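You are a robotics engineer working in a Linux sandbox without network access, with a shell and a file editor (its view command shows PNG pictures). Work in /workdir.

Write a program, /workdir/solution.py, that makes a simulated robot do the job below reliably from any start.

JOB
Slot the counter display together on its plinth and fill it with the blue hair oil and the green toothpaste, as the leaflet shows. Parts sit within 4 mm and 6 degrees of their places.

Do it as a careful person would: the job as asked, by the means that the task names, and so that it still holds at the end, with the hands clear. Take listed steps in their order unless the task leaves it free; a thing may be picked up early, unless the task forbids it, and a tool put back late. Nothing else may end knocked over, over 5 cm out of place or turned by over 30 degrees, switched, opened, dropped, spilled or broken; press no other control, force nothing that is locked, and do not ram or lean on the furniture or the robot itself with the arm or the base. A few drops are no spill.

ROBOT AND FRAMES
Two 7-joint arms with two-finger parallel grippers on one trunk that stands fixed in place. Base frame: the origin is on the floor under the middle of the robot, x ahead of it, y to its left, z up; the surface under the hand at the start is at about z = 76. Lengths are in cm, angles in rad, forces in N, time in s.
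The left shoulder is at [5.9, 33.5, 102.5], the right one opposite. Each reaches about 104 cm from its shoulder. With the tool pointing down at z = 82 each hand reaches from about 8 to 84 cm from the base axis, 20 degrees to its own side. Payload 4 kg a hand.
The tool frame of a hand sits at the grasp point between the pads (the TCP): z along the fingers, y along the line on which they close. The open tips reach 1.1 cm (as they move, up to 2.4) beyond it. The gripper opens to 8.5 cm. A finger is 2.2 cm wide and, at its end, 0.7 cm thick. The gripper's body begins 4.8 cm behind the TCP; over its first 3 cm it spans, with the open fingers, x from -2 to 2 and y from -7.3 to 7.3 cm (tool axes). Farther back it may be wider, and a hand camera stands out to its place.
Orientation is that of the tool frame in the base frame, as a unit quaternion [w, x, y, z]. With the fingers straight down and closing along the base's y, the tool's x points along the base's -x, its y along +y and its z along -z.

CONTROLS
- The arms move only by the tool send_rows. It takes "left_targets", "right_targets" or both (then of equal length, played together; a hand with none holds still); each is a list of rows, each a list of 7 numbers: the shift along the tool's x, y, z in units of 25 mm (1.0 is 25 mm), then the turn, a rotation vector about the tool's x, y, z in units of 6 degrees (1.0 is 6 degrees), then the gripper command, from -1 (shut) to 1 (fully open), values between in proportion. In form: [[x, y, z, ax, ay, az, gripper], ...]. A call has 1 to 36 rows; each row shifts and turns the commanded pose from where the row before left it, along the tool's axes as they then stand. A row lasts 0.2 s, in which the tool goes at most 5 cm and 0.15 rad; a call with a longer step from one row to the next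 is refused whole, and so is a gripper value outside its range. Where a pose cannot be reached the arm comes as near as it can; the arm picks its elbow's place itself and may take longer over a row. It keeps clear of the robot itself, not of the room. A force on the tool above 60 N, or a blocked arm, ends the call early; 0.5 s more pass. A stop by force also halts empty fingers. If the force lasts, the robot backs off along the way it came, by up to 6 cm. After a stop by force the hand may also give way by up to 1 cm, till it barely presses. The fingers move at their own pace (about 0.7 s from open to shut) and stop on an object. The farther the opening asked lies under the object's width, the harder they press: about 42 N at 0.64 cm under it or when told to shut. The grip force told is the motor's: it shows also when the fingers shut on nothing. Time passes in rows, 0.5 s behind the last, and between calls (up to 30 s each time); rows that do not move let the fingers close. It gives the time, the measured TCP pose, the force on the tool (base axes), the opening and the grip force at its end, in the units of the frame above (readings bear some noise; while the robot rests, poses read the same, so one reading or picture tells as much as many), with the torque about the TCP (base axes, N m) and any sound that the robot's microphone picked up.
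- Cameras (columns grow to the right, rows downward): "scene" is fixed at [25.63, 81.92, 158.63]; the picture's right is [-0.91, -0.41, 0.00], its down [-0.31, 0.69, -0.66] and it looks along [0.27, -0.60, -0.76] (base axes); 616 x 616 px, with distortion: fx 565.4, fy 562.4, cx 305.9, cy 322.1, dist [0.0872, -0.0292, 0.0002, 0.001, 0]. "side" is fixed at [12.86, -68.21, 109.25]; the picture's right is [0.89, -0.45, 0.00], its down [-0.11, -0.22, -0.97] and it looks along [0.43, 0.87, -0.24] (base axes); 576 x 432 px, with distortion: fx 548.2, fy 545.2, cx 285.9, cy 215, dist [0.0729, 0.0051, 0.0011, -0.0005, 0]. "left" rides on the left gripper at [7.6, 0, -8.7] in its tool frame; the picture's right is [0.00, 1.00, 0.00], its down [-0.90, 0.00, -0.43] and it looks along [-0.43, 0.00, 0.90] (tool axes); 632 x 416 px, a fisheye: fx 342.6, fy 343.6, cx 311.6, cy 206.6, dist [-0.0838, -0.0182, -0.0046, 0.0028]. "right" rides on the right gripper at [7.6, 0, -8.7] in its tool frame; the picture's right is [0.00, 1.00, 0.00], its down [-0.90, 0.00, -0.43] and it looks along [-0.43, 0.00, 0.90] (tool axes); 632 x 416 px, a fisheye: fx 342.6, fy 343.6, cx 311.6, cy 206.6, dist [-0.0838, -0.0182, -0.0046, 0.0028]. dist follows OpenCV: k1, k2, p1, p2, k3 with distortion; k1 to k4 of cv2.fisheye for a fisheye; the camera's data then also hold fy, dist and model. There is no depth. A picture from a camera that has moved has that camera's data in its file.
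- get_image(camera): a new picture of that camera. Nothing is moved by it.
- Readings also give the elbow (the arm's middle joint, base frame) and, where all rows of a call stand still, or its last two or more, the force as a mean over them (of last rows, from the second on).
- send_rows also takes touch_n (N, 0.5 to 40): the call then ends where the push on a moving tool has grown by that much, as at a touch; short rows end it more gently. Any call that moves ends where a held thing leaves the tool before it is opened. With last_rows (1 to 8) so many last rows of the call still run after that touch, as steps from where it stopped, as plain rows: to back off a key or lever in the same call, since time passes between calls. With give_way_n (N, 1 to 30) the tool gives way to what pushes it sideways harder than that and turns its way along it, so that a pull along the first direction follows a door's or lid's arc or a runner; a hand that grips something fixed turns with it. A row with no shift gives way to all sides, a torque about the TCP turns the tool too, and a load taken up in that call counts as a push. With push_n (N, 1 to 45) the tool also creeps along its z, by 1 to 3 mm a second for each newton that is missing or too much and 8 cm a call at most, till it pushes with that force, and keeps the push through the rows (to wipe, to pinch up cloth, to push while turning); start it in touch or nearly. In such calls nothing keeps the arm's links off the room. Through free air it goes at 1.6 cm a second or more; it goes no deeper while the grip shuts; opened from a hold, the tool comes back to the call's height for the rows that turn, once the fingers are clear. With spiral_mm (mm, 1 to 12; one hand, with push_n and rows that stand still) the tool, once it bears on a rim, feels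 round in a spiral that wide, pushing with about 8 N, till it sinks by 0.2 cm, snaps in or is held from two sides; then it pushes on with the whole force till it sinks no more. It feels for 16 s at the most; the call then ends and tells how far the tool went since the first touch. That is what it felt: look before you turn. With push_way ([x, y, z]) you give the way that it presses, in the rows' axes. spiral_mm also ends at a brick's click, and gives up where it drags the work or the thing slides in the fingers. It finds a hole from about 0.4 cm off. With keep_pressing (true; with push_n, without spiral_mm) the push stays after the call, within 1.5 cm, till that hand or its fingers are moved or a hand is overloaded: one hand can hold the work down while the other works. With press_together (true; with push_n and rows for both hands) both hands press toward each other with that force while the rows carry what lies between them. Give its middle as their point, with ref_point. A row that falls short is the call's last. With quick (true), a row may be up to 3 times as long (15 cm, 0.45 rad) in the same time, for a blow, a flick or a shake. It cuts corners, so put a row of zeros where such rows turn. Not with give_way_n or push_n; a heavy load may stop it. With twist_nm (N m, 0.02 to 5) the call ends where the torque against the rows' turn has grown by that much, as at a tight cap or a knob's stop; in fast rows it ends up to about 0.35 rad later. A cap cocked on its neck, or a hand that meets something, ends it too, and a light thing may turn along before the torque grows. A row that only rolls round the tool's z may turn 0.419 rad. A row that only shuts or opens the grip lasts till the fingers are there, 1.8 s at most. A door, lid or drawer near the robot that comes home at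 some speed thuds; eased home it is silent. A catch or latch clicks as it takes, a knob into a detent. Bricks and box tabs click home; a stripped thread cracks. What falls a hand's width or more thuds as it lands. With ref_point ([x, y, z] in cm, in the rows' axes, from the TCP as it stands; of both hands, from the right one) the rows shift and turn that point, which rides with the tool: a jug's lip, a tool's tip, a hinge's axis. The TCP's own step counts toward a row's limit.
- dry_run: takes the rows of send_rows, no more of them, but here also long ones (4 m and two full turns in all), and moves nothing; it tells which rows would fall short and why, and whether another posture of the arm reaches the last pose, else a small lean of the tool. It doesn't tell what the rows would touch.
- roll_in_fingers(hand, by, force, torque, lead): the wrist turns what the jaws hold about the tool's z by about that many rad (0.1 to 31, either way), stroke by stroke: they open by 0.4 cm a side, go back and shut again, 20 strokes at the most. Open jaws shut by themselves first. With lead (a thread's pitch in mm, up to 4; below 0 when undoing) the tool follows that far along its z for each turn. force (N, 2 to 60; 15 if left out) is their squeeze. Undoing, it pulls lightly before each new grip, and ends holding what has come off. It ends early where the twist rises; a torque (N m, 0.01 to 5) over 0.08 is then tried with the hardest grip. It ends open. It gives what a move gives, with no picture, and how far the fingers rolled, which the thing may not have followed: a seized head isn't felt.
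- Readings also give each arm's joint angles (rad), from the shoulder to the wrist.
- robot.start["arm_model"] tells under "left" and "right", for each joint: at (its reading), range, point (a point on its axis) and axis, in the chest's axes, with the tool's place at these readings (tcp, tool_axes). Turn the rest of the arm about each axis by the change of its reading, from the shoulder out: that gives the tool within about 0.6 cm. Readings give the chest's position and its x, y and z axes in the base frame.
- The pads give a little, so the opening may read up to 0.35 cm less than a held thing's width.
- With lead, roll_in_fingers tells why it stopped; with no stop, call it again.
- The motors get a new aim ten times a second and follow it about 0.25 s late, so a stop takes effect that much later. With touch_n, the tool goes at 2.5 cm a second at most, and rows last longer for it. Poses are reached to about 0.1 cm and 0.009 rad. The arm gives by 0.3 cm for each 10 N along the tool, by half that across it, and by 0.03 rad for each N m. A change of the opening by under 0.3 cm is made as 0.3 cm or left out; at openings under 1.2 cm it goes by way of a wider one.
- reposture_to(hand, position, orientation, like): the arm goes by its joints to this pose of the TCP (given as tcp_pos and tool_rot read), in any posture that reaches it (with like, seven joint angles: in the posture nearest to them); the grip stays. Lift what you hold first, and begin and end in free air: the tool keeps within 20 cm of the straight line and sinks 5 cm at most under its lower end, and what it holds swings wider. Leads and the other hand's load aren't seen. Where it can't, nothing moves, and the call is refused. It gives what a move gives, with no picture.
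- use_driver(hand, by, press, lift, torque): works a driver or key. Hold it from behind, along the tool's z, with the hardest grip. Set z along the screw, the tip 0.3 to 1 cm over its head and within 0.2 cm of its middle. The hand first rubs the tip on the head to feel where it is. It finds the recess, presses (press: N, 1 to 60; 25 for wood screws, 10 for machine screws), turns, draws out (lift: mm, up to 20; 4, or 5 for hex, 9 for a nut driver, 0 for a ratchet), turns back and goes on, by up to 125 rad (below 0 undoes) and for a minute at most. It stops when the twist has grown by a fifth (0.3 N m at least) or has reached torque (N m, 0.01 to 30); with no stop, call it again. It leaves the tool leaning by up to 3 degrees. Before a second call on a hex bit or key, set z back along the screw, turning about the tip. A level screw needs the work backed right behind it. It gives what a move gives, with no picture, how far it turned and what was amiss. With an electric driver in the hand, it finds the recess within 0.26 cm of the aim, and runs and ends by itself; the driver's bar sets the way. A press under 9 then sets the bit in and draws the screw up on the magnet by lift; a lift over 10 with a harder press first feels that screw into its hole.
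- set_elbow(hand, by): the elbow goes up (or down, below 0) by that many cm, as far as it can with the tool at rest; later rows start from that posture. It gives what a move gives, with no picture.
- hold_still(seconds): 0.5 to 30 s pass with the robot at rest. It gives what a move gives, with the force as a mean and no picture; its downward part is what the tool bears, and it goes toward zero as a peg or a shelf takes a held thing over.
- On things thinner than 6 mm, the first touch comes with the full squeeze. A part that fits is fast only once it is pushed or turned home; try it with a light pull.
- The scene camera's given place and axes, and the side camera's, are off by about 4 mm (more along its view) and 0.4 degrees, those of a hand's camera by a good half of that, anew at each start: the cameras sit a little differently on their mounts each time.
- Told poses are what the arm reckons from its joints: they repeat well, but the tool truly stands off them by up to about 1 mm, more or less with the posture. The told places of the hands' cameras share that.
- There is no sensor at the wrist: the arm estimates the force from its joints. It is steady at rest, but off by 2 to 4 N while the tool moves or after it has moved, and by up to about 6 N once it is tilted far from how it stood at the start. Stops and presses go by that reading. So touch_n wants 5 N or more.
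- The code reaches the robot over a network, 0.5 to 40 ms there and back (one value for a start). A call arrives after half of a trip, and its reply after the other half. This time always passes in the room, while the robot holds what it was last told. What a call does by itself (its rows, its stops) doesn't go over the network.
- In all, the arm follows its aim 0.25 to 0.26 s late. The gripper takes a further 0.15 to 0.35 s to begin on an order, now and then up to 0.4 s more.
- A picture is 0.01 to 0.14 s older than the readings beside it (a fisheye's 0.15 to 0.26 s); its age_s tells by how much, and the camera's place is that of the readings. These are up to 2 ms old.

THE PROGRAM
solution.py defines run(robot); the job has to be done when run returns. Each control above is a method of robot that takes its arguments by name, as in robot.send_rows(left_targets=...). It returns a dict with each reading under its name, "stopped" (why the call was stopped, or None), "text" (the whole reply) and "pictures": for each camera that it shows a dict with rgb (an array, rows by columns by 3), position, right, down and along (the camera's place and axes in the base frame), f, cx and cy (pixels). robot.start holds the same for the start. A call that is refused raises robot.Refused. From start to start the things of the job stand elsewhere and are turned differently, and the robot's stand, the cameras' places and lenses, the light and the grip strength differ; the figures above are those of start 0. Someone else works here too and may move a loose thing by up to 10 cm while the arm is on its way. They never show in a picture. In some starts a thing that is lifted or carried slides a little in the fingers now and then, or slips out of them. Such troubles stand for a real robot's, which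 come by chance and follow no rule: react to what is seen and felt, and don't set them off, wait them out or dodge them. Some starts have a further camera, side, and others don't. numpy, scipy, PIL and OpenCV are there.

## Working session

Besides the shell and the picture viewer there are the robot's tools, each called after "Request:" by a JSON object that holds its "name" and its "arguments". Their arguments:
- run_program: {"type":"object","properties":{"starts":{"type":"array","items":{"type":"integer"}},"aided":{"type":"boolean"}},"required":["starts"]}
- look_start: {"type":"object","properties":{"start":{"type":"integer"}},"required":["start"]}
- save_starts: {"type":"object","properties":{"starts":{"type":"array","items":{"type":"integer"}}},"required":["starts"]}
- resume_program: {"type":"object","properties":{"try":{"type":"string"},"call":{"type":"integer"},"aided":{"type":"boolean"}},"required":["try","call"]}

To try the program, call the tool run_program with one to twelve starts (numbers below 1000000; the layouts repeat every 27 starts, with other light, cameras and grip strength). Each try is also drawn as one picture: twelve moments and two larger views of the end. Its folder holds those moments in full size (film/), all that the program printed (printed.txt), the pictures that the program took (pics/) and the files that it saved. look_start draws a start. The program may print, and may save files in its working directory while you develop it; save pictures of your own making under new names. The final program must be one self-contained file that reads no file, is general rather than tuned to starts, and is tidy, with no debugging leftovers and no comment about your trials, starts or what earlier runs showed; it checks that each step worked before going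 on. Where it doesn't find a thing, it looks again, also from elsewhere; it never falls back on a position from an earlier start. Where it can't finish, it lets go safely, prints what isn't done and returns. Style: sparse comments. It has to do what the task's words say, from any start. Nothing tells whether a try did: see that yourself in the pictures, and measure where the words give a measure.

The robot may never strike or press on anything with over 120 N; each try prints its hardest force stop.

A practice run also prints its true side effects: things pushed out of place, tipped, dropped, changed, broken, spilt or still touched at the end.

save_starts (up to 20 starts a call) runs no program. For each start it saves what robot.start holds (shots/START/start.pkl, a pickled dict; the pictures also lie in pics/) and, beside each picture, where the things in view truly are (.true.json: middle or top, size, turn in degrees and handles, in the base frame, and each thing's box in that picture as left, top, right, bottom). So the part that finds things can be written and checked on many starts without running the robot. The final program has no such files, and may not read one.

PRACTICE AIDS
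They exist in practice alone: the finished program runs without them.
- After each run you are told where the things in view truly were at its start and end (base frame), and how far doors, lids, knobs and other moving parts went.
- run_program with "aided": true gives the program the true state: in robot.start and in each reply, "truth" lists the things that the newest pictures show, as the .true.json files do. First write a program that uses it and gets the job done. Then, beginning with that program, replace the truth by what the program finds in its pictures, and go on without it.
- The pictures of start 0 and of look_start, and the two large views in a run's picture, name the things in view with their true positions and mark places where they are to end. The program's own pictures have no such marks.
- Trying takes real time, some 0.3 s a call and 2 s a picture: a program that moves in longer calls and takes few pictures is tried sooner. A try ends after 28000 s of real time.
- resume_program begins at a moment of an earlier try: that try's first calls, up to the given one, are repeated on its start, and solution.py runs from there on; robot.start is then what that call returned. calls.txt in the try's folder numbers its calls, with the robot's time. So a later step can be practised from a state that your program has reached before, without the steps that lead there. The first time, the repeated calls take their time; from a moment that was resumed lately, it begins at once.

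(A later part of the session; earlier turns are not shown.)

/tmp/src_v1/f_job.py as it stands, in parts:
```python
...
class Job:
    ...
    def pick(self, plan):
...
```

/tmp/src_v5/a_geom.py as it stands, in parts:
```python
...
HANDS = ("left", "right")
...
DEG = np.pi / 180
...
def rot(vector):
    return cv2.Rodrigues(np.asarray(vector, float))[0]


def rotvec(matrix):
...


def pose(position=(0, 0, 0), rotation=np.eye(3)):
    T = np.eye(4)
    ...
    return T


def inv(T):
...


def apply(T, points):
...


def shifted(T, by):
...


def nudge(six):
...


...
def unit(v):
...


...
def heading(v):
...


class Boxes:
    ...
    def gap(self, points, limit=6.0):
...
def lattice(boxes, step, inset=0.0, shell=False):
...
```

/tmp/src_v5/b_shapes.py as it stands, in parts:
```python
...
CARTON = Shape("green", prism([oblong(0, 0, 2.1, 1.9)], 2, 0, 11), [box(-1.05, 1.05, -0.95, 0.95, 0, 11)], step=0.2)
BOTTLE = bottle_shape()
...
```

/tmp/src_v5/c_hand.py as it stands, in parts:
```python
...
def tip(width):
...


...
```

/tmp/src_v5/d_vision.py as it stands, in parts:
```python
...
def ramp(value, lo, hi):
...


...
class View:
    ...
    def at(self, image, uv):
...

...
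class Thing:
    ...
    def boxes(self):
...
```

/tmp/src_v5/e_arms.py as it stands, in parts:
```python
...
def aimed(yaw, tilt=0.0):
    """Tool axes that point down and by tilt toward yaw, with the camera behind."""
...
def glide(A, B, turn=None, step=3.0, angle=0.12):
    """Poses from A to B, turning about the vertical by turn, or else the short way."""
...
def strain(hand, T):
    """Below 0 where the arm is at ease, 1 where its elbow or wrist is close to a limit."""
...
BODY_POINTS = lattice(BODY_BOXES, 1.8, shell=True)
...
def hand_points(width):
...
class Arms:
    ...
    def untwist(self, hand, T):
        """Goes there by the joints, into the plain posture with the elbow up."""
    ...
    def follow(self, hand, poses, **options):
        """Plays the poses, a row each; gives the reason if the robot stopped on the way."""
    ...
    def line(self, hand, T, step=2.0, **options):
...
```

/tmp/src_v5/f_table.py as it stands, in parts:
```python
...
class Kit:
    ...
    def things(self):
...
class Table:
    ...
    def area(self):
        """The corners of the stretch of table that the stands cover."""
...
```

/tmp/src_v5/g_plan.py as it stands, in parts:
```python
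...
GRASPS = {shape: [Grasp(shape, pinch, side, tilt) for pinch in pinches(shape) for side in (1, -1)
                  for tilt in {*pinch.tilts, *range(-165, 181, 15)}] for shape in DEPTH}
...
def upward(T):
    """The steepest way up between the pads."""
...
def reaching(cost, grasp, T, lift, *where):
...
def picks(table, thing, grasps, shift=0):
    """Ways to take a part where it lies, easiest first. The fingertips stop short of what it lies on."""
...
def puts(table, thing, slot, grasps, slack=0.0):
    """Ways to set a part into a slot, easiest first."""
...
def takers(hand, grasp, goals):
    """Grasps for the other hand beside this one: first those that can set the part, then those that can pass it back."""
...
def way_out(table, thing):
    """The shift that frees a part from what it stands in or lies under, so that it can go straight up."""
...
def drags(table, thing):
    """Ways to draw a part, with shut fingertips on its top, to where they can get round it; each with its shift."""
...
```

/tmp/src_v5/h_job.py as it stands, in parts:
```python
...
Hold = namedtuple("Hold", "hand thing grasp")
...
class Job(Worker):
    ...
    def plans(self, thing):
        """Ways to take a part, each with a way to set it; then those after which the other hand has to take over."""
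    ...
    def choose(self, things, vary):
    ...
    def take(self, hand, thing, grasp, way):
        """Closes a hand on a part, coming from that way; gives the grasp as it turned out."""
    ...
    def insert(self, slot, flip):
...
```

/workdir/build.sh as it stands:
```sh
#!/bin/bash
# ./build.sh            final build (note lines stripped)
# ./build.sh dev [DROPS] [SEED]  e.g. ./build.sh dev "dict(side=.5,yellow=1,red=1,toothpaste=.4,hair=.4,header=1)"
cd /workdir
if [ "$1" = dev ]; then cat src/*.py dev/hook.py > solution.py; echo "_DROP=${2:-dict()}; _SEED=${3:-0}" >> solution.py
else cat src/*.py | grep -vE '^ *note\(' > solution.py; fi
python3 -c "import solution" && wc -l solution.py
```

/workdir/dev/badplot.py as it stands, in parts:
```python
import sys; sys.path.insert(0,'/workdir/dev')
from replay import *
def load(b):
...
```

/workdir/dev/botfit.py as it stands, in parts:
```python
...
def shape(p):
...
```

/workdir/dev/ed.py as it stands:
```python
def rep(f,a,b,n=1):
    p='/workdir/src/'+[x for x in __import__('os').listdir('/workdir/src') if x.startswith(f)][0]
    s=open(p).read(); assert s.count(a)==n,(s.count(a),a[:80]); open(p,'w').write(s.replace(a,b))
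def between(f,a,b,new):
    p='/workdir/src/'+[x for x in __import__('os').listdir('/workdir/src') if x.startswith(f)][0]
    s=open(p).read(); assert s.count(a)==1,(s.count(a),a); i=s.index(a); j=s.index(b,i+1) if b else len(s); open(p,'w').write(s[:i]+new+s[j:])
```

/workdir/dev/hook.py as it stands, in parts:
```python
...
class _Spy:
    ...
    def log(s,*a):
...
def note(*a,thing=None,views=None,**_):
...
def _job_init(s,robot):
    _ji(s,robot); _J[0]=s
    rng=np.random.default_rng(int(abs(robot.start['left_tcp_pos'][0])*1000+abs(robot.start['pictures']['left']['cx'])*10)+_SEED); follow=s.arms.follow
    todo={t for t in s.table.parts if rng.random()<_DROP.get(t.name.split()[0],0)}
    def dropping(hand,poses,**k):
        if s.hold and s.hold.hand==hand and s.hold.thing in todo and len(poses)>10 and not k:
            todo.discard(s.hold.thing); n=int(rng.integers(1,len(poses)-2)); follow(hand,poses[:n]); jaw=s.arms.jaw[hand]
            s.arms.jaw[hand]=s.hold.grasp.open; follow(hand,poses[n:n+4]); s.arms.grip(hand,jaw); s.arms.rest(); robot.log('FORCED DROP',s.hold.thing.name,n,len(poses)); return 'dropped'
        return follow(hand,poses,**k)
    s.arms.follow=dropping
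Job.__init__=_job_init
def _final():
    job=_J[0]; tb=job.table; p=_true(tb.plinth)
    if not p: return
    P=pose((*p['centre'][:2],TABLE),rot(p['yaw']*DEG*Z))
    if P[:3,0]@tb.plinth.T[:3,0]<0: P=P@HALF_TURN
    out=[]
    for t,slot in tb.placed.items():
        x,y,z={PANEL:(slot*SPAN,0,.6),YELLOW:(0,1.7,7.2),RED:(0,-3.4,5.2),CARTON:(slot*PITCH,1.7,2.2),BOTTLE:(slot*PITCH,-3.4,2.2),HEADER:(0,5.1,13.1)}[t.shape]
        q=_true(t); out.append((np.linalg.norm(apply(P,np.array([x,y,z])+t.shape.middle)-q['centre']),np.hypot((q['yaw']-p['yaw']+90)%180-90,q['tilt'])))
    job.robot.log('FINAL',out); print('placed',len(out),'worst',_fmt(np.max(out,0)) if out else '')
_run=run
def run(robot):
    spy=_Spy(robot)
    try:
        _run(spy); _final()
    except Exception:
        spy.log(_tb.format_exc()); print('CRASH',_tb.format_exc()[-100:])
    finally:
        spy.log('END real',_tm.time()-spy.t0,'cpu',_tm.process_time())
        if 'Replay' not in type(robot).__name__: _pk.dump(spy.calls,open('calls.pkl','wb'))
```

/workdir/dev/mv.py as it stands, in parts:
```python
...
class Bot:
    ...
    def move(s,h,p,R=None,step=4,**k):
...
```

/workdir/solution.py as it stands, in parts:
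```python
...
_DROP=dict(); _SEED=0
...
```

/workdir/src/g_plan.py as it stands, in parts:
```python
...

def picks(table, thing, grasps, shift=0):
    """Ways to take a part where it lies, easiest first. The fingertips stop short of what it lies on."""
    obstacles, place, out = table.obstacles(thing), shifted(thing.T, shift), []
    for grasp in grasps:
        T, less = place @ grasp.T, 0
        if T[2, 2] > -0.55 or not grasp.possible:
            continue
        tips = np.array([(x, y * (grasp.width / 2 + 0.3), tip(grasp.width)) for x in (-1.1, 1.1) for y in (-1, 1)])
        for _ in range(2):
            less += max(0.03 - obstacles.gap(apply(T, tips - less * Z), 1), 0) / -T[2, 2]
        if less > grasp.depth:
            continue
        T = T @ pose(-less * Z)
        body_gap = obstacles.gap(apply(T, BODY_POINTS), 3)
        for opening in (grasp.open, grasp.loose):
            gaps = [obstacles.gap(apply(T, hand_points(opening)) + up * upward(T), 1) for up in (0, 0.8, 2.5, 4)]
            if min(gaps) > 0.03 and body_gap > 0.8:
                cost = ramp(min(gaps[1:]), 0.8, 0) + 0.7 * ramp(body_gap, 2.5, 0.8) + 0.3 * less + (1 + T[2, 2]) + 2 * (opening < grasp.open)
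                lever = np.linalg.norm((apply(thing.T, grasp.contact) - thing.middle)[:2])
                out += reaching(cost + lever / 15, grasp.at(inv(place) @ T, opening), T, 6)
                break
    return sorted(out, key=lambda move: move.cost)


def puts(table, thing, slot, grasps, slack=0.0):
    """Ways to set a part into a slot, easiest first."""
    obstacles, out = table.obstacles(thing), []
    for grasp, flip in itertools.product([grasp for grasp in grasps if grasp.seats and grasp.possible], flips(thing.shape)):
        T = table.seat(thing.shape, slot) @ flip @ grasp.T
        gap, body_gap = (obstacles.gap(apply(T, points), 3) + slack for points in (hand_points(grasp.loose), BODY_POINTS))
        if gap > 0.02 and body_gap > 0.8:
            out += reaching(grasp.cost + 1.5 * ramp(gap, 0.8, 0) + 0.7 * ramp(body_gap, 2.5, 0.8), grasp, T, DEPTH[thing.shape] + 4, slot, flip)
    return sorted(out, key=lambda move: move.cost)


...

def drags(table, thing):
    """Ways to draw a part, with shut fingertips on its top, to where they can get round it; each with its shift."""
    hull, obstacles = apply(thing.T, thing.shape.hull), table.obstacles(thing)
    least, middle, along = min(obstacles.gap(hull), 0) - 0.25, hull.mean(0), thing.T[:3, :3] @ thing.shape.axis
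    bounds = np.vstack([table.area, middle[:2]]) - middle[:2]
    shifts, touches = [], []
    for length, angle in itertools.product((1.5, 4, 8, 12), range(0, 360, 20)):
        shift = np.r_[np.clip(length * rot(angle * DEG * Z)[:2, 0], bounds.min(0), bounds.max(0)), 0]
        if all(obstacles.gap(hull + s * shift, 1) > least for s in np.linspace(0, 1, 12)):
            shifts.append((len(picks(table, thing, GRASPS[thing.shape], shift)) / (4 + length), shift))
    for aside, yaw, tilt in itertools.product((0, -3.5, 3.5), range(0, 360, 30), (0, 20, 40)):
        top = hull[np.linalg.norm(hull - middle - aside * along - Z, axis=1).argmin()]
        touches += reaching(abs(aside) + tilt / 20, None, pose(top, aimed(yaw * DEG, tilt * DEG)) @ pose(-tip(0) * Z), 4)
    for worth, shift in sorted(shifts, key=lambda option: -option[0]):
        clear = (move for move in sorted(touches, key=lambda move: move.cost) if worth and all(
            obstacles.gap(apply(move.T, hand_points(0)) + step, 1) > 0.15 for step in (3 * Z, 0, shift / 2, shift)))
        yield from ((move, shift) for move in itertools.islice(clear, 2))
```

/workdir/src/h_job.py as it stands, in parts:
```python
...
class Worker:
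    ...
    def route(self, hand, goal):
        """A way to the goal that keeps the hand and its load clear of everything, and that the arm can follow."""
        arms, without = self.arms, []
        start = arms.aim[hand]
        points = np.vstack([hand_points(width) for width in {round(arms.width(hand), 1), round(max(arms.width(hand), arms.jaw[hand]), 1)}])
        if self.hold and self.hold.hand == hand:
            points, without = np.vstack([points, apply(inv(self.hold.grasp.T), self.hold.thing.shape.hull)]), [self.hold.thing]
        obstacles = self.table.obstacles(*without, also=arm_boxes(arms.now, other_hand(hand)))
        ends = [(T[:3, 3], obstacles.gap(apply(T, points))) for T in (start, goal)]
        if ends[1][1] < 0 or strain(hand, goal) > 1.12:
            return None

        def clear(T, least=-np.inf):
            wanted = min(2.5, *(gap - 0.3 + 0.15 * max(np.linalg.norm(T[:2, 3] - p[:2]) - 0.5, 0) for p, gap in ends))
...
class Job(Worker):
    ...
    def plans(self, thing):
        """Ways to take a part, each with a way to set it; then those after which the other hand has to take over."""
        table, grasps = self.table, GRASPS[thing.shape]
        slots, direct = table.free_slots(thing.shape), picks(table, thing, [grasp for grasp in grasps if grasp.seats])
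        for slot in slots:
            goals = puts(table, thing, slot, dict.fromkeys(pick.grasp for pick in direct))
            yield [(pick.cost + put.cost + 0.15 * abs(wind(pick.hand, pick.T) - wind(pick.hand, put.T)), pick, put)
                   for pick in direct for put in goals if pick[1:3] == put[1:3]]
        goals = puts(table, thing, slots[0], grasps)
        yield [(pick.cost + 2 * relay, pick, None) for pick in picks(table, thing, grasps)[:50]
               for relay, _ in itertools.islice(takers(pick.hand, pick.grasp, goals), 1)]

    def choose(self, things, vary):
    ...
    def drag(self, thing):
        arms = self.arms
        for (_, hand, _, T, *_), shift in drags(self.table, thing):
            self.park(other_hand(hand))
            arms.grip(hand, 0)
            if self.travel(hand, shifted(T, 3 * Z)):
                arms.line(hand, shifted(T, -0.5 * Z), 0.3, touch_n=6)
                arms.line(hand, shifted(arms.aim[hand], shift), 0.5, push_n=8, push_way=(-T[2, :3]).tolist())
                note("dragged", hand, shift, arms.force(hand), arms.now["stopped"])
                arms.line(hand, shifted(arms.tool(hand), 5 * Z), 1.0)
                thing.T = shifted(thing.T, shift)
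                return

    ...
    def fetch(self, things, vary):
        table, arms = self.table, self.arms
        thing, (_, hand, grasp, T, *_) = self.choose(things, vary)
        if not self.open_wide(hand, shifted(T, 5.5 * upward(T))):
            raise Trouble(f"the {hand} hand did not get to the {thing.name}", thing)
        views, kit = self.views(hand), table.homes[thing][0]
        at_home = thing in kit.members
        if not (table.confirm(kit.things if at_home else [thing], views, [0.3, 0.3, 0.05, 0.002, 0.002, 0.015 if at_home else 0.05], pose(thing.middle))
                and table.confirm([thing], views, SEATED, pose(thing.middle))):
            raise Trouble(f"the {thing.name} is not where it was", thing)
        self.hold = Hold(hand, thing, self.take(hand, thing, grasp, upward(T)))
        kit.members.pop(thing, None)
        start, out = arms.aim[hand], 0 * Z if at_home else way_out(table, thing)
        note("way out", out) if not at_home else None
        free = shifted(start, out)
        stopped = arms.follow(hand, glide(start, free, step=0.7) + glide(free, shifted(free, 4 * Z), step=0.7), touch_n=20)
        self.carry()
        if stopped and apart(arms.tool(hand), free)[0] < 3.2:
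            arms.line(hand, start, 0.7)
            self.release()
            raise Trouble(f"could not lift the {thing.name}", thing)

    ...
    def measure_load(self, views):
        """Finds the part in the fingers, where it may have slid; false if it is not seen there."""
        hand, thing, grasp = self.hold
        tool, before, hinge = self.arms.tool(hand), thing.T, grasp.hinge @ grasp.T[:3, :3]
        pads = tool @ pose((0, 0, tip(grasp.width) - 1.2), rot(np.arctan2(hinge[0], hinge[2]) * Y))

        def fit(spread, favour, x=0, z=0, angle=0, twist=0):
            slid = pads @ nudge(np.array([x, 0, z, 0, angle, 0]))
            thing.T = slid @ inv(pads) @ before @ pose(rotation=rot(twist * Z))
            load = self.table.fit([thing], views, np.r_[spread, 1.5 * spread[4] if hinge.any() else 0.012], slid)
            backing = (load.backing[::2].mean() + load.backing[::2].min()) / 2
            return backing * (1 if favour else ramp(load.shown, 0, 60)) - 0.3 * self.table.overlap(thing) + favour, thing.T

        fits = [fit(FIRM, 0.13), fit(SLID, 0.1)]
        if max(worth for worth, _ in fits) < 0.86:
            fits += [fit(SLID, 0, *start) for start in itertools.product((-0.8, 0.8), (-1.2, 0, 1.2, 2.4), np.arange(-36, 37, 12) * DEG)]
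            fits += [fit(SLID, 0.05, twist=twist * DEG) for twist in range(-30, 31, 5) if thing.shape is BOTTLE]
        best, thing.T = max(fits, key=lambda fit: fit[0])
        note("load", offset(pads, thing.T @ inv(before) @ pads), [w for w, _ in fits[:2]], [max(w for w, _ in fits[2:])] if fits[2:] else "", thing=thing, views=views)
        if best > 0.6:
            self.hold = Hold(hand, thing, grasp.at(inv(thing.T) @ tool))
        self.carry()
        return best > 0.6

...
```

```bash
cd /workdir
cat > /tmp/e.py <<'E'
import sys; sys.path.insert(0,'/workdir/dev')
from ed import *
between('g','def picks(','def puts(','''def picks(table, thing, grasps, shift=0, rolls=(0,)):
    """Ways to take a part where it lies, easiest first. The fingertips stop short of what it lies on.
    With rolls, in degrees, the hand leans aside and the part turns to the pads as they close."""
    obstacles, out = table.obstacles(thing), []
    for grasp, roll in itertools.product(grasps, rolls):
        turn, wider = pose(rotation=rot(roll * DEG * Z)), abs(roll) / 30
        place = shifted(thing.T, shift) @ turn
        T, less = place @ grasp.T, 0
        if T[2, 2] > -0.55 or not grasp.possible:
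            continue
        tips = np.array([(x, y * (width / 2 + thick), tip(width)) for x in (-1.1, 1.1) for y in (-1, 1)
                         for width, thick in ((grasp.width, 0.3), (grasp.loose + wider, 0.7))[:1 + bool(roll)]])
        for _ in range(2):
            less += max(0.03 + wider / 10 - obstacles.gap(apply(T, tips - less * Z), 1), 0) / -T[2, 2]
        if less > grasp.depth:
            continue
        T = T @ pose(-less * Z)
        body_gap = obstacles.gap(apply(T, BODY_POINTS), 3)
        for opening, tight in ((grasp.open + wider, 0), (grasp.loose + wider, 2)):
            gaps = [obstacles.gap(apply(T, hand_points(opening)) + up * upward(T), 1) for up in (0, 0.8, 2.5, 4)]
            if min(gaps) > 0.03 and body_gap > 0.8:
                cost = ramp(min(gaps[1:]), 0.8, 0) + 0.7 * ramp(body_gap, 2.5, 0.8) + 0.3 * less + (1 + T[2, 2]) + tight + 2 * wider
                lever = np.linalg.norm((apply(thing.T, grasp.contact) - thing.middle)[:2])
                out += reaching(cost + lever / 15, grasp.at(inv(place) @ T, opening), T, 6, None, turn)
                break
    return sorted(out, key=lambda move: move.cost)


def leaning_picks(table, thing, shift=0):
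    return picks(table, thing, GRASPS[thing.shape], shift, (-20, -10, 10, 20) if thing.shape in (CARTON, BOTTLE) else ())


''')
between('g','def drags(',None,'''def drags(table, thing):
    """Ways to draw a part, with shut fingertips on its top, to where they can get round it; each with its shift."""
    hull, obstacles, fingers = apply(thing.T, thing.shape.hull), table.obstacles(thing), hand_points(0)
    least, middle, along = min(obstacles.gap(hull), 0) - 0.25, hull.mean(0), thing.T[:3, :3] @ thing.shape.axis
    bounds = np.vstack([table.area, middle[:2]]) - middle[:2]
    shifts, touches = [0 * Z], []
    for length, angle in itertools.product((2, 4, 8, 12, 17), range(0, 360, 20)):
        way = rot((heading(along) + angle * DEG) * Z)[:2, 0]
        shift = np.r_[np.clip(length * way, bounds.min(0), bounds.max(0)), 0]
        if np.linalg.norm(shifts - shift, axis=1).min() > 1 and all(obstacles.gap(hull + s * shift, 1) > least for s in np.linspace(0, 1, 16)):
            shifts.append(shift)
    for aside, yaw, tilt in itertools.product((0, -3.5, 3.5), range(0, 360, 30), range(-30, 46, 15)):
        top = hull[np.linalg.norm(hull - middle - aside * along - Z, axis=1).argmin()]
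        R = aimed(yaw * DEG, tilt * DEG)
        edge = np.array([-1.1 * np.sign(R[2, 0].round(3)), 0, tip(0)])
        touches += reaching(abs(aside) / 3 + abs(abs(tilt) - 15) / 20, None, pose(top, R) @ pose(-edge), 4)
    touches.sort(key=lambda move: move.cost)
    for ways in (partial(picks, grasps=GRASPS[thing.shape]), leaning_picks):
        ease = np.array([min(sum(np.exp(-move.cost / 2) for move in ways(table, thing, shift=shift)), 6) for shift in shifts])
        worth = (ease - ease[0]) / (12 + np.linalg.norm(shifts, axis=1))
        for shift in (shifts[k] for k in np.argsort(-worth) if worth[k] > 0):
            clear = (move for move in touches if strain(move.hand, shifted(move.T, shift)) < 1 and all(
                obstacles.gap(apply(move.T, fingers) + step, 1) > 0.25 for step in (3 * Z, *np.linspace(0 * Z, shift, 9))))
            yield from ((move, shift) for move in itertools.islice(clear, 2))
''')
rep('h','''        yield [(pick.cost + 2 * relay, pick, None) for pick in picks(table, thing, grasps)[:50]
               for relay, _ in itertools.islice(takers(pick.hand, pick.grasp, goals), 1)]
''','''        for ways in (partial(picks, grasps=grasps), leaning_picks):
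            yield [(pick.cost + 2 * relay, pick, None) for pick in ways(table, thing)[:50]
                   for relay, _ in itertools.islice(takers(pick.hand, pick.grasp, goals), 1)]
''')
rep('h','''                arms.line(hand, shifted(arms.aim[hand], shift), 0.5, push_n=8, push_way=(-T[2, :3]).tolist())
''','''                start = arms.aim[hand]
                arms.follow(hand, [start] * 7 + glide(start, shifted(start, shift), step=0.6), push_n=8, push_way=(-T[2, :3]).tolist())
''')
rep('h','thing, (_, hand, grasp, T, *_) = self.choose(things, vary)','thing, (_, hand, grasp, T, _, turn) = self.choose(things, vary)')
rep('h','''        self.hold = Hold(hand, thing, self.take(hand, thing, grasp, upward(T)))
        kit.members.pop(thing, None)
        start, out = arms.aim[hand], 0 * Z if at_home else way_out(table, thing)
        note("way out", out) if not at_home else None
        free = shifted(start, out)
''','''        out = 0 * Z if at_home else way_out(table, thing)
        note("way out", out, rotvec(turn)[2] / DEG) if not at_home else None
        thing.T = thing.T @ turn
        self.hold = Hold(hand, thing, self.take(hand, thing, grasp, upward(T)))
        kit.members.pop(thing, None)
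        start, free = arms.aim[hand], shifted(arms.aim[hand], out)
''')
rep('h','''for twist in range(-30, 31, 5) if thing.shape is BOTTLE]''','''for twist in range(-30, 31, 5) if thing.shape in (CARTON, BOTTLE)]''')
E
python3 /tmp/e.py && cat > /tmp/lean3.py <<'E'
import sys,time; sys.path.insert(0,'/workdir/dev')
from badplot import *
class J(Job):
    def __init__(s,tb): s.table=tb
for n in sys.argv[1:]:
    for i,b in enumerate(pickle.load(open(f'/tmp/bad_{n}.pkl','rb'))):
        tb,th=load(b); t=time.time()
        p=next(filter(None,J(tb).plans(th)),[]); d=next(drags(tb,th),None)
        print(n,i,b[1],len(p),p and (round(min(p,key=lambda q:q[0])[0],1),round(rotvec(min(p,key=lambda q:q[0])[1].flip)[2]/DEG)),d and d[1][:2].round(0),round(time.time()-t),flush=True)
E
(OMP_NUM_THREADS=1 python3 /tmp/lean3.py carton > /tmp/a.txt 2>&1 & OMP_NUM_THREADS=1 python3 /tmp/lean3.py bottle yellow > /tmp/b.txt 2>&1; wait); cat /tmp/a.txt /tmp/b.txt | sed 's/np.float64//'
```

```text
carton 0 drag 6 ((4.8), 10) [ 0. -4.] 11
carton 1 drag 3 ((4.1), 10) [ 3. -2.] 18
carton 2 drag 0 [] [ 3. -3.] 16
carton 3 drag 10 ((2.6), 20) [-8. -7.] 10
carton 4 none 4 ((5.2), 20) [-5. 11.] 10
carton 5 drag 12 ((1.8), 10) [-3.  2.] 17
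carton 6 drag 0 [] [-5. -6.] 15
carton 7 drag 0 [] [-3. -2.] 15
carton 8 drag 0 [] [ 2. -3.] 15
carton 9 none 2 ((2.1), -10) [2. 3.] 16
carton 10 drag 0 [] [4. 0.] 40
carton 11 drag 0 [] [ -6. -16.] 14
carton 12 drag 2 ((1.9), 10) [ 0. -2.] 16
carton 13 drag 14 ((2.3), 20) [1. 2.] 15
carton 14 none 4 ((6.0), 20) [ -3. -11.] 22
carton 15 drag 0 [] [-4.  1.] 17
carton 16 drag 15 ((1.8), -10) [-1. -4.] 22
carton 17 drag 0 [] [-4. -1.] 34
carton 18 drag 0 [] [-4. -2.] 16
bottle 0 drag 0 [] [-2. -1.] 6
bottle 1 drag 0 [] [-2. -0.] 15
bottle 2 drag 40 ((1.7), -20) [-0. -2.] 16
bottle 3 drag 0 [] [-2.  1.] 6
bottle 4 drag 2 ((3.9), 10) [ 4. -1.] 14
bottle 5 drag 0 [] [ 1. -2.] 21
bottle 6 drag 14 ((1.8), 20) [-12.   1.] 8
bottle 7 drag 12 ((2.1), -10) [0. 2.] 6
bottle 8 drag 10 ((2.0), -20) [-2. -0.] 7
bottle 9 drag 0 [] [-4. -7.] 12
bottle 10 drag 0 [] [-2. -1.] 18
bottle 11 drag 6 ((4.5), -10) [-0. -2.] 16
bottle 12 drag 5 ((2.3), -20) [-8.  3.] 7
bottle 13 drag 0 [] [-1. -2.] 20
bottle 14 drag 4 ((3.6), 10) [-1. -2.] 14
yellow 0 drag 0 [] [-1. -2.] 4
yellow 1 drag 0 [] None 2
yellow 2 drag 0 [] None 1
yellow 3 none 0 [] None 1
yellow 4 drag 0 [] [ 0. -2.] 4
```

```bash
cd /workdir && python3 dev/badplot.py yellow
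```

```text
(no output)
```

View /tmp/o.png

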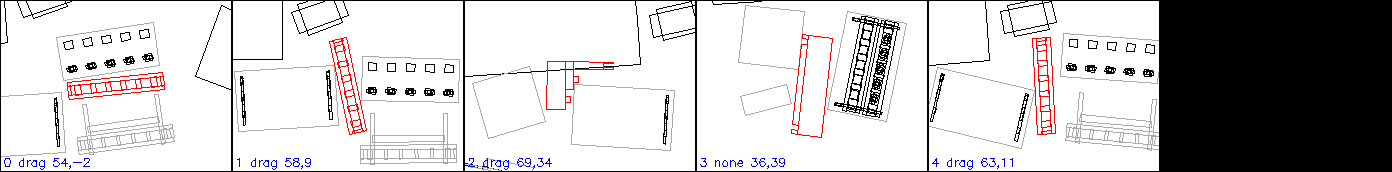

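```bash
cd /workdir && cat > /tmp/t.py <<'E'
import sys,time; sys.path.insert(0,'/workdir/dev')
from badplot import *
B=pickle.load(open('/tmp/bad_yellow.pkl','rb'))
for b in B[1:4]:
    tb,th=load(b); hull=apply(th.T,th.shape.hull); ob=tb.obstacles(th); along=th.T[:3,:3]@th.shape.axis
    print(tb.area.round(0).tolist(), ob.gap(hull))
    for L in (2,4,8,12,17):
        print(L,[(a,len(picks(tb,th,GRASPS[th.shape],s))) for a in range(0,360,10) for s in [L*rot((heading(along)+a*DEG)*Z)[:,0]] if all(ob.gap(hull+k*s,1)>-.25 for k in np.linspace(0,1,16))][:14])
E
python3 /tmp/t.py
```

```text
[[34.0, -19.0], [65.0, 61.0]] 0.0
2 [(0, 0), (10, 0), (170, 0), (180, 0), (190, 0), (340, 0), (350, 0)]
4 [(180, 0)]
8 []
12 []
17 []
[[44.0, -23.0], [76.0, 61.0]] 0.0
2 []
4 []
8 []
12 []
17 []
[[27.0, -17.0], [64.0, 57.0]] 0.0
2 [(0, 0), (180, 0), (190, 0), (200, 0), (210, 0), (330, 0), (340, 0), (350, 0)]
4 [(0, 0), (180, 0), (190, 0), (350, 0)]
8 [(0, 0), (180, 0)]
12 [(180, 0)]
17 [(180, 0)]
```

```bash
cd /workdir && python3 - <<'E'
s=open('dev/hook.py').read()
s=s.replace("    s.arms.follow=dropping\n","""    s.arms.follow=dropping
    def mislead(things):
        tb=s.table
        if rng.random()>=_DROP.get('move',0): return
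        ob=tb.obstacles(*things,*([s.hold.thing] if s.hold else [])); pts=lattice([b for t in things for b in t.boxes()],2); c=pose(things[0].T[:3,3])
        for _ in range(200):
            d=np.r_[rng.uniform(3,10)*unit(rng.standard_normal(2)),0,0,0,rng.uniform(-.3,.3)]; M=c@nudge(d)@inv(c)
            if ob.gap(apply(M,pts)+.6*Z)>.5:
                for t in things: t.T=M@t.T
                return robot.log('MISLED',things[0].name,d)
    fetch,deliver,twisted=s.fetch,s.deliver,s.arms.twisted
    def fetch2(things,vary):
        if 'move' in _DROP: mislead(s.table.homes[things[0]][0].things)
        return fetch(things,vary)
    def deliver2():
        if 'move' in _DROP and s.passes==1: mislead(s.table.display)
        return deliver()
    left={h:_DROP.get('twist',0) for h in HANDS}; untwist=s.arms.untwist
    def twisted2(h): return twisted(h) or left[h]>0 and len(s.table.placed)>=15-4*left[h]
    def untwist2(h,T): left[h]-=1; return untwist(h,T)
    s.fetch,s.deliver,s.arms.twisted,s.arms.untwist=fetch2,deliver2,twisted2,untwist2
""")
open('dev/hook.py','w').write(s)
E
grep -h "FORCED" runs/017_start*/log.txt | cut -c1-80; ./build.sh dev "dict(move=.25,twist=3)"
```

```text
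[231 t385 p47] FORCED DROP toothpaste carton 8 16
[431 t685 p97] FORCED DROP toothpaste carton 1 23
[538 t853 p123] FORCED DROP hair oil bottle 11 27
[369 t565 p94] FORCED DROP toothpaste carton 14 23
[444 t682 p109] FORCED DROP toothpaste carton 2 24
[545 t843 p135] FORCED DROP toothpaste carton 7 24
2008 solution.py
```

Request:
{"name": "run_program", "arguments": {"starts": [23,25], "aided": true}}

```text
start 23: the program ran to its end; ended at 1632 s after 1033 calls; force stops 0; side effects: none; picture: runs/023_start23/film.png
truly, at the start (base frame, cm): display plinth middle [55.6, 14.3, 77.1], turned 78.0 degrees; blue side panel middle [61.1, 49.8, 84.8], turned -90.0 degrees; blue side panel middle [61.2, 41.8, 84.8], turned -90.0 degrees; red shelf middle [45.4, -16.9, 77.8], turned -81.0 degrees; yellow shelf middle [52.9, -15.7, 77.8], turned -81.0 degrees; header card middle [49.1, 43.6, 80.2], turned -97.0 degrees; blue hair oil bottle middle [61.7, -8.2, 81.8], turned -83.0 degrees; green toothpaste carton middle [67.6, -7.5, 82.1], turned -83.0 degrees; blue hair oil bottle middle [62.2, -12.9, 81.8], turned -83.0 degrees; green toothpaste carton middle [68.2, -12.3, 82.1], turned -83.0 degrees; blue hair oil bottle middle [62.8, -17.7, 81.8], turned -83.0 degrees; green toothpaste carton middle [68.8, -17.0, 82.1], turned -83.0 degrees; blue hair oil bottle middle [63.4, -22.5, 81.8], turned -83.0 degrees; green toothpaste carton middle [69.3, -21.8, 82.1], turned -83.0 degrees; blue hair oil bottle middle [63.9, -27.3, 81.8], turned -83.0 degrees; green toothpaste carton middle [69.9, -26.6, 82.1], turned -83.0 degrees
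truly, at the end (base frame, cm): display plinth middle [55.6, 14.3, 77.1], turned 78.0 degrees; blue side panel middle [58.0, 24.8, 84.8], turned -102.0 degrees; blue side panel middle [53.3, 3.8, 84.8], turned -102.0 degrees; red shelf middle [52.3, 15.1, 81.4], turned -103.0 degrees; yellow shelf middle [57.3, 14.0, 83.4], turned -103.0 degrees; header card middle [60.7, 13.2, 92.8], turned -103.0 degrees; blue hair oil bottle middle [54.0, 22.6, 83.4], turned 78.0 degrees; green toothpaste carton middle [59.0, 21.4, 83.7], turned 77.0 degrees; blue hair oil bottle middle [53.2, 18.9, 83.4], turned -102.0 degrees; green toothpaste carton middle [58.1, 17.9, 83.7], turned -103.0 degrees; blue hair oil bottle middle [52.4, 15.2, 83.4], turned -102.0 degrees; green toothpaste carton middle [57.3, 14.1, 83.7], turned -103.0 degrees; blue hair oil bottle middle [51.5, 11.4, 83.4], turned -102.0 degrees; green toothpaste carton middle [56.5, 10.4, 83.7], turned -103.0 degrees; blue hair oil bottle middle [50.6, 7.6, 83.4], turned -103.0 degrees; green toothpaste carton middle [55.7, 6.7, 83.7], turned -103.0 degrees
51: the side panel is not where it was
123: the side panel is not where it was
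159: the side panel is not where it was
235: the yellow shelf is not where it was
447: the toothpaste carton is not where it was
481: the toothpaste carton is not where it was
602: the toothpaste carton is not where it was
694: the hair oil bottle is not where it was
placed 15 worst [.24 3.16]

start 25: the program ran to its end; ended at 1561 s after 969 calls; force stops 0; side effects: none; picture: runs/023_start25/film.png
truly, at the start (base frame, cm): display plinth middle [55.1, 28.5, 77.1], turned -88.0 degrees; blue side panel middle [54.1, 56.4, 84.8], turned -98.0 degrees; blue side panel middle [53.0, 48.5, 84.8], turned -98.0 degrees; red shelf middle [41.9, -8.0, 77.8], turned -94.0 degrees; yellow shelf middle [49.5, -8.5, 77.8], turned -94.0 degrees; header card middle [37.1, 51.6, 80.2], turned -100.0 degrees; blue hair oil bottle middle [57.9, 6.9, 81.8], turned -86.0 degrees; green toothpaste carton middle [63.9, 7.3, 82.1], turned -86.0 degrees; blue hair oil bottle middle [58.3, 2.1, 81.8], turned -86.0 degrees; green toothpaste carton middle [64.3, 2.5, 82.1], turned -86.0 degrees; blue hair oil bottle middle [58.6, -2.7, 81.8], turned -86.0 degrees; green toothpaste carton middle [64.6, -2.2, 82.1], turned -86.0 degrees; blue hair oil bottle middle [58.9, -7.4, 81.8], turned -86.0 degrees; green toothpaste carton middle [64.9, -7.0, 82.1], turned -86.0 degrees; blue hair oil bottle middle [59.3, -12.2, 81.8], turned -86.0 degrees; green toothpaste carton middle [65.3, -11.8, 82.1], turned -86.0 degrees
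truly, at the end (base frame, cm): display plinth middle [55.1, 28.5, 77.1], turned -88.0 degrees; blue side panel middle [54.6, 39.3, 84.8], turned -88.0 degrees; blue side panel middle [55.5, 17.7, 84.8], turned -88.0 degrees; red shelf middle [51.7, 28.4, 81.4], turned -87.0 degrees; yellow shelf middle [56.7, 28.6, 83.4], turned -87.0 degrees; header card middle [60.1, 28.6, 92.8], turned -88.0 degrees; blue hair oil bottle middle [51.6, 32.1, 83.4], turned -87.0 degrees; green toothpaste carton middle [56.5, 36.1, 83.7], turned -87.0 degrees; blue hair oil bottle middle [51.8, 28.3, 83.4], turned -88.0 degrees; green toothpaste carton middle [56.6, 32.3, 83.7], turned -87.0 degrees; blue hair oil bottle middle [51.9, 24.5, 83.4], turned -88.0 degrees; green toothpaste carton middle [56.8, 28.5, 83.7], turned -87.0 degrees; blue hair oil bottle middle [52.1, 20.8, 83.4], turned -88.0 degrees; green toothpaste carton middle [57.0, 21.0, 83.7], turned -87.0 degrees; blue hair oil bottle middle [51.5, 35.9, 83.4], turned -87.0 degrees; green toothpaste carton middle [57.0, 24.7, 83.7], turned -87.0 degrees
108: the side panel is not where it was
223: the red shelf is not where it was
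426: the toothpaste carton is not where it was
513: the toothpaste carton is not where it was
603: the hair oil bottle is not where it was
677: the hair oil bottle is not where it was
749: the hair oil bottle is not where it was
placed 15 worst [.14 1.00]
```

```bash
cd /workdir && for s in 23 25; do grep -hE "MISLED|untwisted|REFUSED|STOPPED|TROUBLE|\] kit |clutter|loose" runs/023_start$s/log.txt | cut -c1-120 | sed 's/ t[0-9]* p[0-9]*//; s/is not where it was//; s/toothpaste //; s/hair oil //' | tr '\n' ';'; echo; echo; done
```

```text
[9] kit plinth [.99 .53] ;[9] kit shelves [.98 .62] ;[9] kit side panels [.94 .60] ;[9] kit goods [.86 .53] ;[9] kit header card [.95 .43] ;[9] clutter leaflet .53 [73.00 15.00] 4.00 ;[9] clutter spray bottle .40 [80.50 5.00] -8.00 ;[9] clutter tape dispenser .73 [68.50 -39.50] -176.00 ;[45] clutter leaflet .59 [73.00 15.50] 4.00 ;[45] clutter spray bottle .46 [80.50 5.00] 8.00 ;[45] clutter tape dispenser .77 [68.50 -39.00] 180.00 ;[45] MISLED side panels <-.05 -5.35 .00|0.0 0.0 0.7>;[51] TROUBLE the side panel  ;[68] kit side panels [.97 .71] ;[114] MISLED side panels <-.96 3.53 .00|0.0 0.0 12.3>;[123] TROUBLE the side panel  ;[140] kit side panels [.96 .65] ;[152] MISLED side panels <-.57 -3.35 .00|0.0 0.0 -7.6>;[159] TROUBLE the side panel  ;[177] kit side panels [.95 .67] ;[227] MISLED shelves <1.77 -5.23 .00|0.0 0.0 -15.6>;[235] TROUBLE the yellow shelf  ;[253] kit shelves [.93 .58] ;[317] untwisted left [-.55 .28 -.01 1.32 .01 1.54 2.72] [.04 .00] None ;[320] untwisted right [-.44 .28 -.01 1.32 -.00 1.54 2.73] [.05 .00] None ;[438] MISLED goods <2.97 6.15 .00|0.0 0.0 3.9>;[447] TROUBLE the carton  ;[465] kit goods [.84 .50] ;[472] MISLED goods <1.19 8.03 .00|0.0 0.0 -12.4>;[481] TROUBLE the carton  ;[500] kit goods [.82 .47] ;[548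] untwisted left [-.56 .28 -.04 1.32 .01 1.54 2.72] [.08 .00] None ;[552] untwisted right [-.45 .28 -.01 1.32 .01 1.54 2.72] [.06 .00] None ;[592] MISLED goods <3.61 3.79 .00|0.0 0.0 15.9>;[602] TROUBLE the carton  ;[620] kit goods [.87 .42] ;[685] MISLED goods <-1.93 2.93 .00|0.0 0.0 11.4>;[694] TROUBLE the bottle  ;[711] kit goods [.86 .36] ;[772] MISLED plinth <-3.29 -2.73 .00|0.0 0.0 -10.2>;[783] kit display [.92 .31] ;[813] untwisted left [-.56 .28 -.04 1.32 .01 1.55 2.72] [.01 .01] None ;[817] untwisted right [-.44 .28 -.01 1.32 .00 1.54 2.72] [.04 .00] None ;[875] MISLED plinth <4.78 .15 .00|0.0 0.0 12.0>;[886] kit display [.89 .31] ;

[8] kit plinth [.93 .72] ;[8] kit shelves [.95 .79] ;[8] kit side panels [.96 .59] ;[8] kit goods [.87 .56] ;[8] kit header card [.96 .46] ;[8] clutter leaflet .58 [68.00 25.50] 4.00 ;[8] clutter spray bottle .49 [75.50 14.50] 20.00 ;[8] clutter tape dispenser .76 [64.00 -30.50] 164.00 ;[33] untwisted left [-.54 .28 .01 1.32 -.00 1.53 2.73] [.05 .01] None ;[47] clutter leaflet .61 [68.00 26.00] 4.00 ;[47] clutter spray bottle .51 [75.50 15.00] 12.00 ;[47] clutter tape dispenser .79 [63.50 -30.00] 164.00 ;[98] MISLED side panels <-2.19 -3.22 .00|0.0 0.0 11.7>;[108] TROUBLE the side panel  ;[126] kit side panels [.96 .71] ;[217] untwisted right [-.47 .28 -.06 1.32 .01 1.54 2.71] [.01 .00] None ;[217] MISLED shelves <1.77 -6.71 .00|0.0 0.0 3.4>;[223] TROUBLE the red shelf  ;[240] kit shelves [.95 .73] ;[417] untwisted left [-.56 .28 -.02 1.32 .01 1.54 2.73] [.02 .01] None ;[420] untwisted right [-.46 .28 -.04 1.32 .02 1.54 2.71] [.05 .00] None ;[420] MISLED goods <-.27 3.34 .00|0.0 0.0 4.3>;[426] TROUBLE the carton  ;[458] loose [65.00 -12.00 86.00] [.71] [.78 .78 .78] | T 65.3 -11.8 82.1 y-86 t0 d[-.06 .02 -.02] 0.1;[505] MISLED goods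 <-1.54 -2.69 .00|0.0 0.0 16.4>;[513] TROUBLE the carton  ;[533] kit goods [.75 .40] ;[557] MISLED plinth <-3.79 .03 .00|0.0 0.0 -8.0>;[567] kit display [.93 .39] ;[603] TROUBLE the bottle  ;[628] loose [59.50 -12.50 82.50] [.46 .45 .44] [.54 .53 .47] | T 59.3 -12.2 81.8 y-86 t0 d[.09 -.27 .10] -0.2;[632] loose [59.50 -12.50 82.50] [.45 .44 .42] [.69 .68 .68] | T 59.3 -12.2 81.8 y-86 t0 d[-.06 -.03 .09] 1.5;[632] MISLED goods <3.53 -2.16 .00|0.0 0.0 14.6>;[677] TROUBLE the bottle  ;[694] kit goods [.87 .46] ;[740] untwisted left [-.55 .28 -.02 1.32 .01 1.54 2.72] [.05 .01] None ;[743] untwisted right [-.45 .28 -.02 1.33 .01 1.54 2.72] [.05 .00] None ;[743] MISLED goods <-1.83 -5.61 .00|0.0 0.0 -8.6>;[749] TROUBLE the bottle  ;[766] kit goods [.85 .39] ;[910] MISLED plinth <-7.66 -3.26 .00|0.0 0.0 -10.4>;[920] kit display [.88 .34] ;
```

```bash
cd /workdir; ./build.sh dev "dict(toothpaste=.5,hair=.4)"
```

```text
2008 solution.py
```

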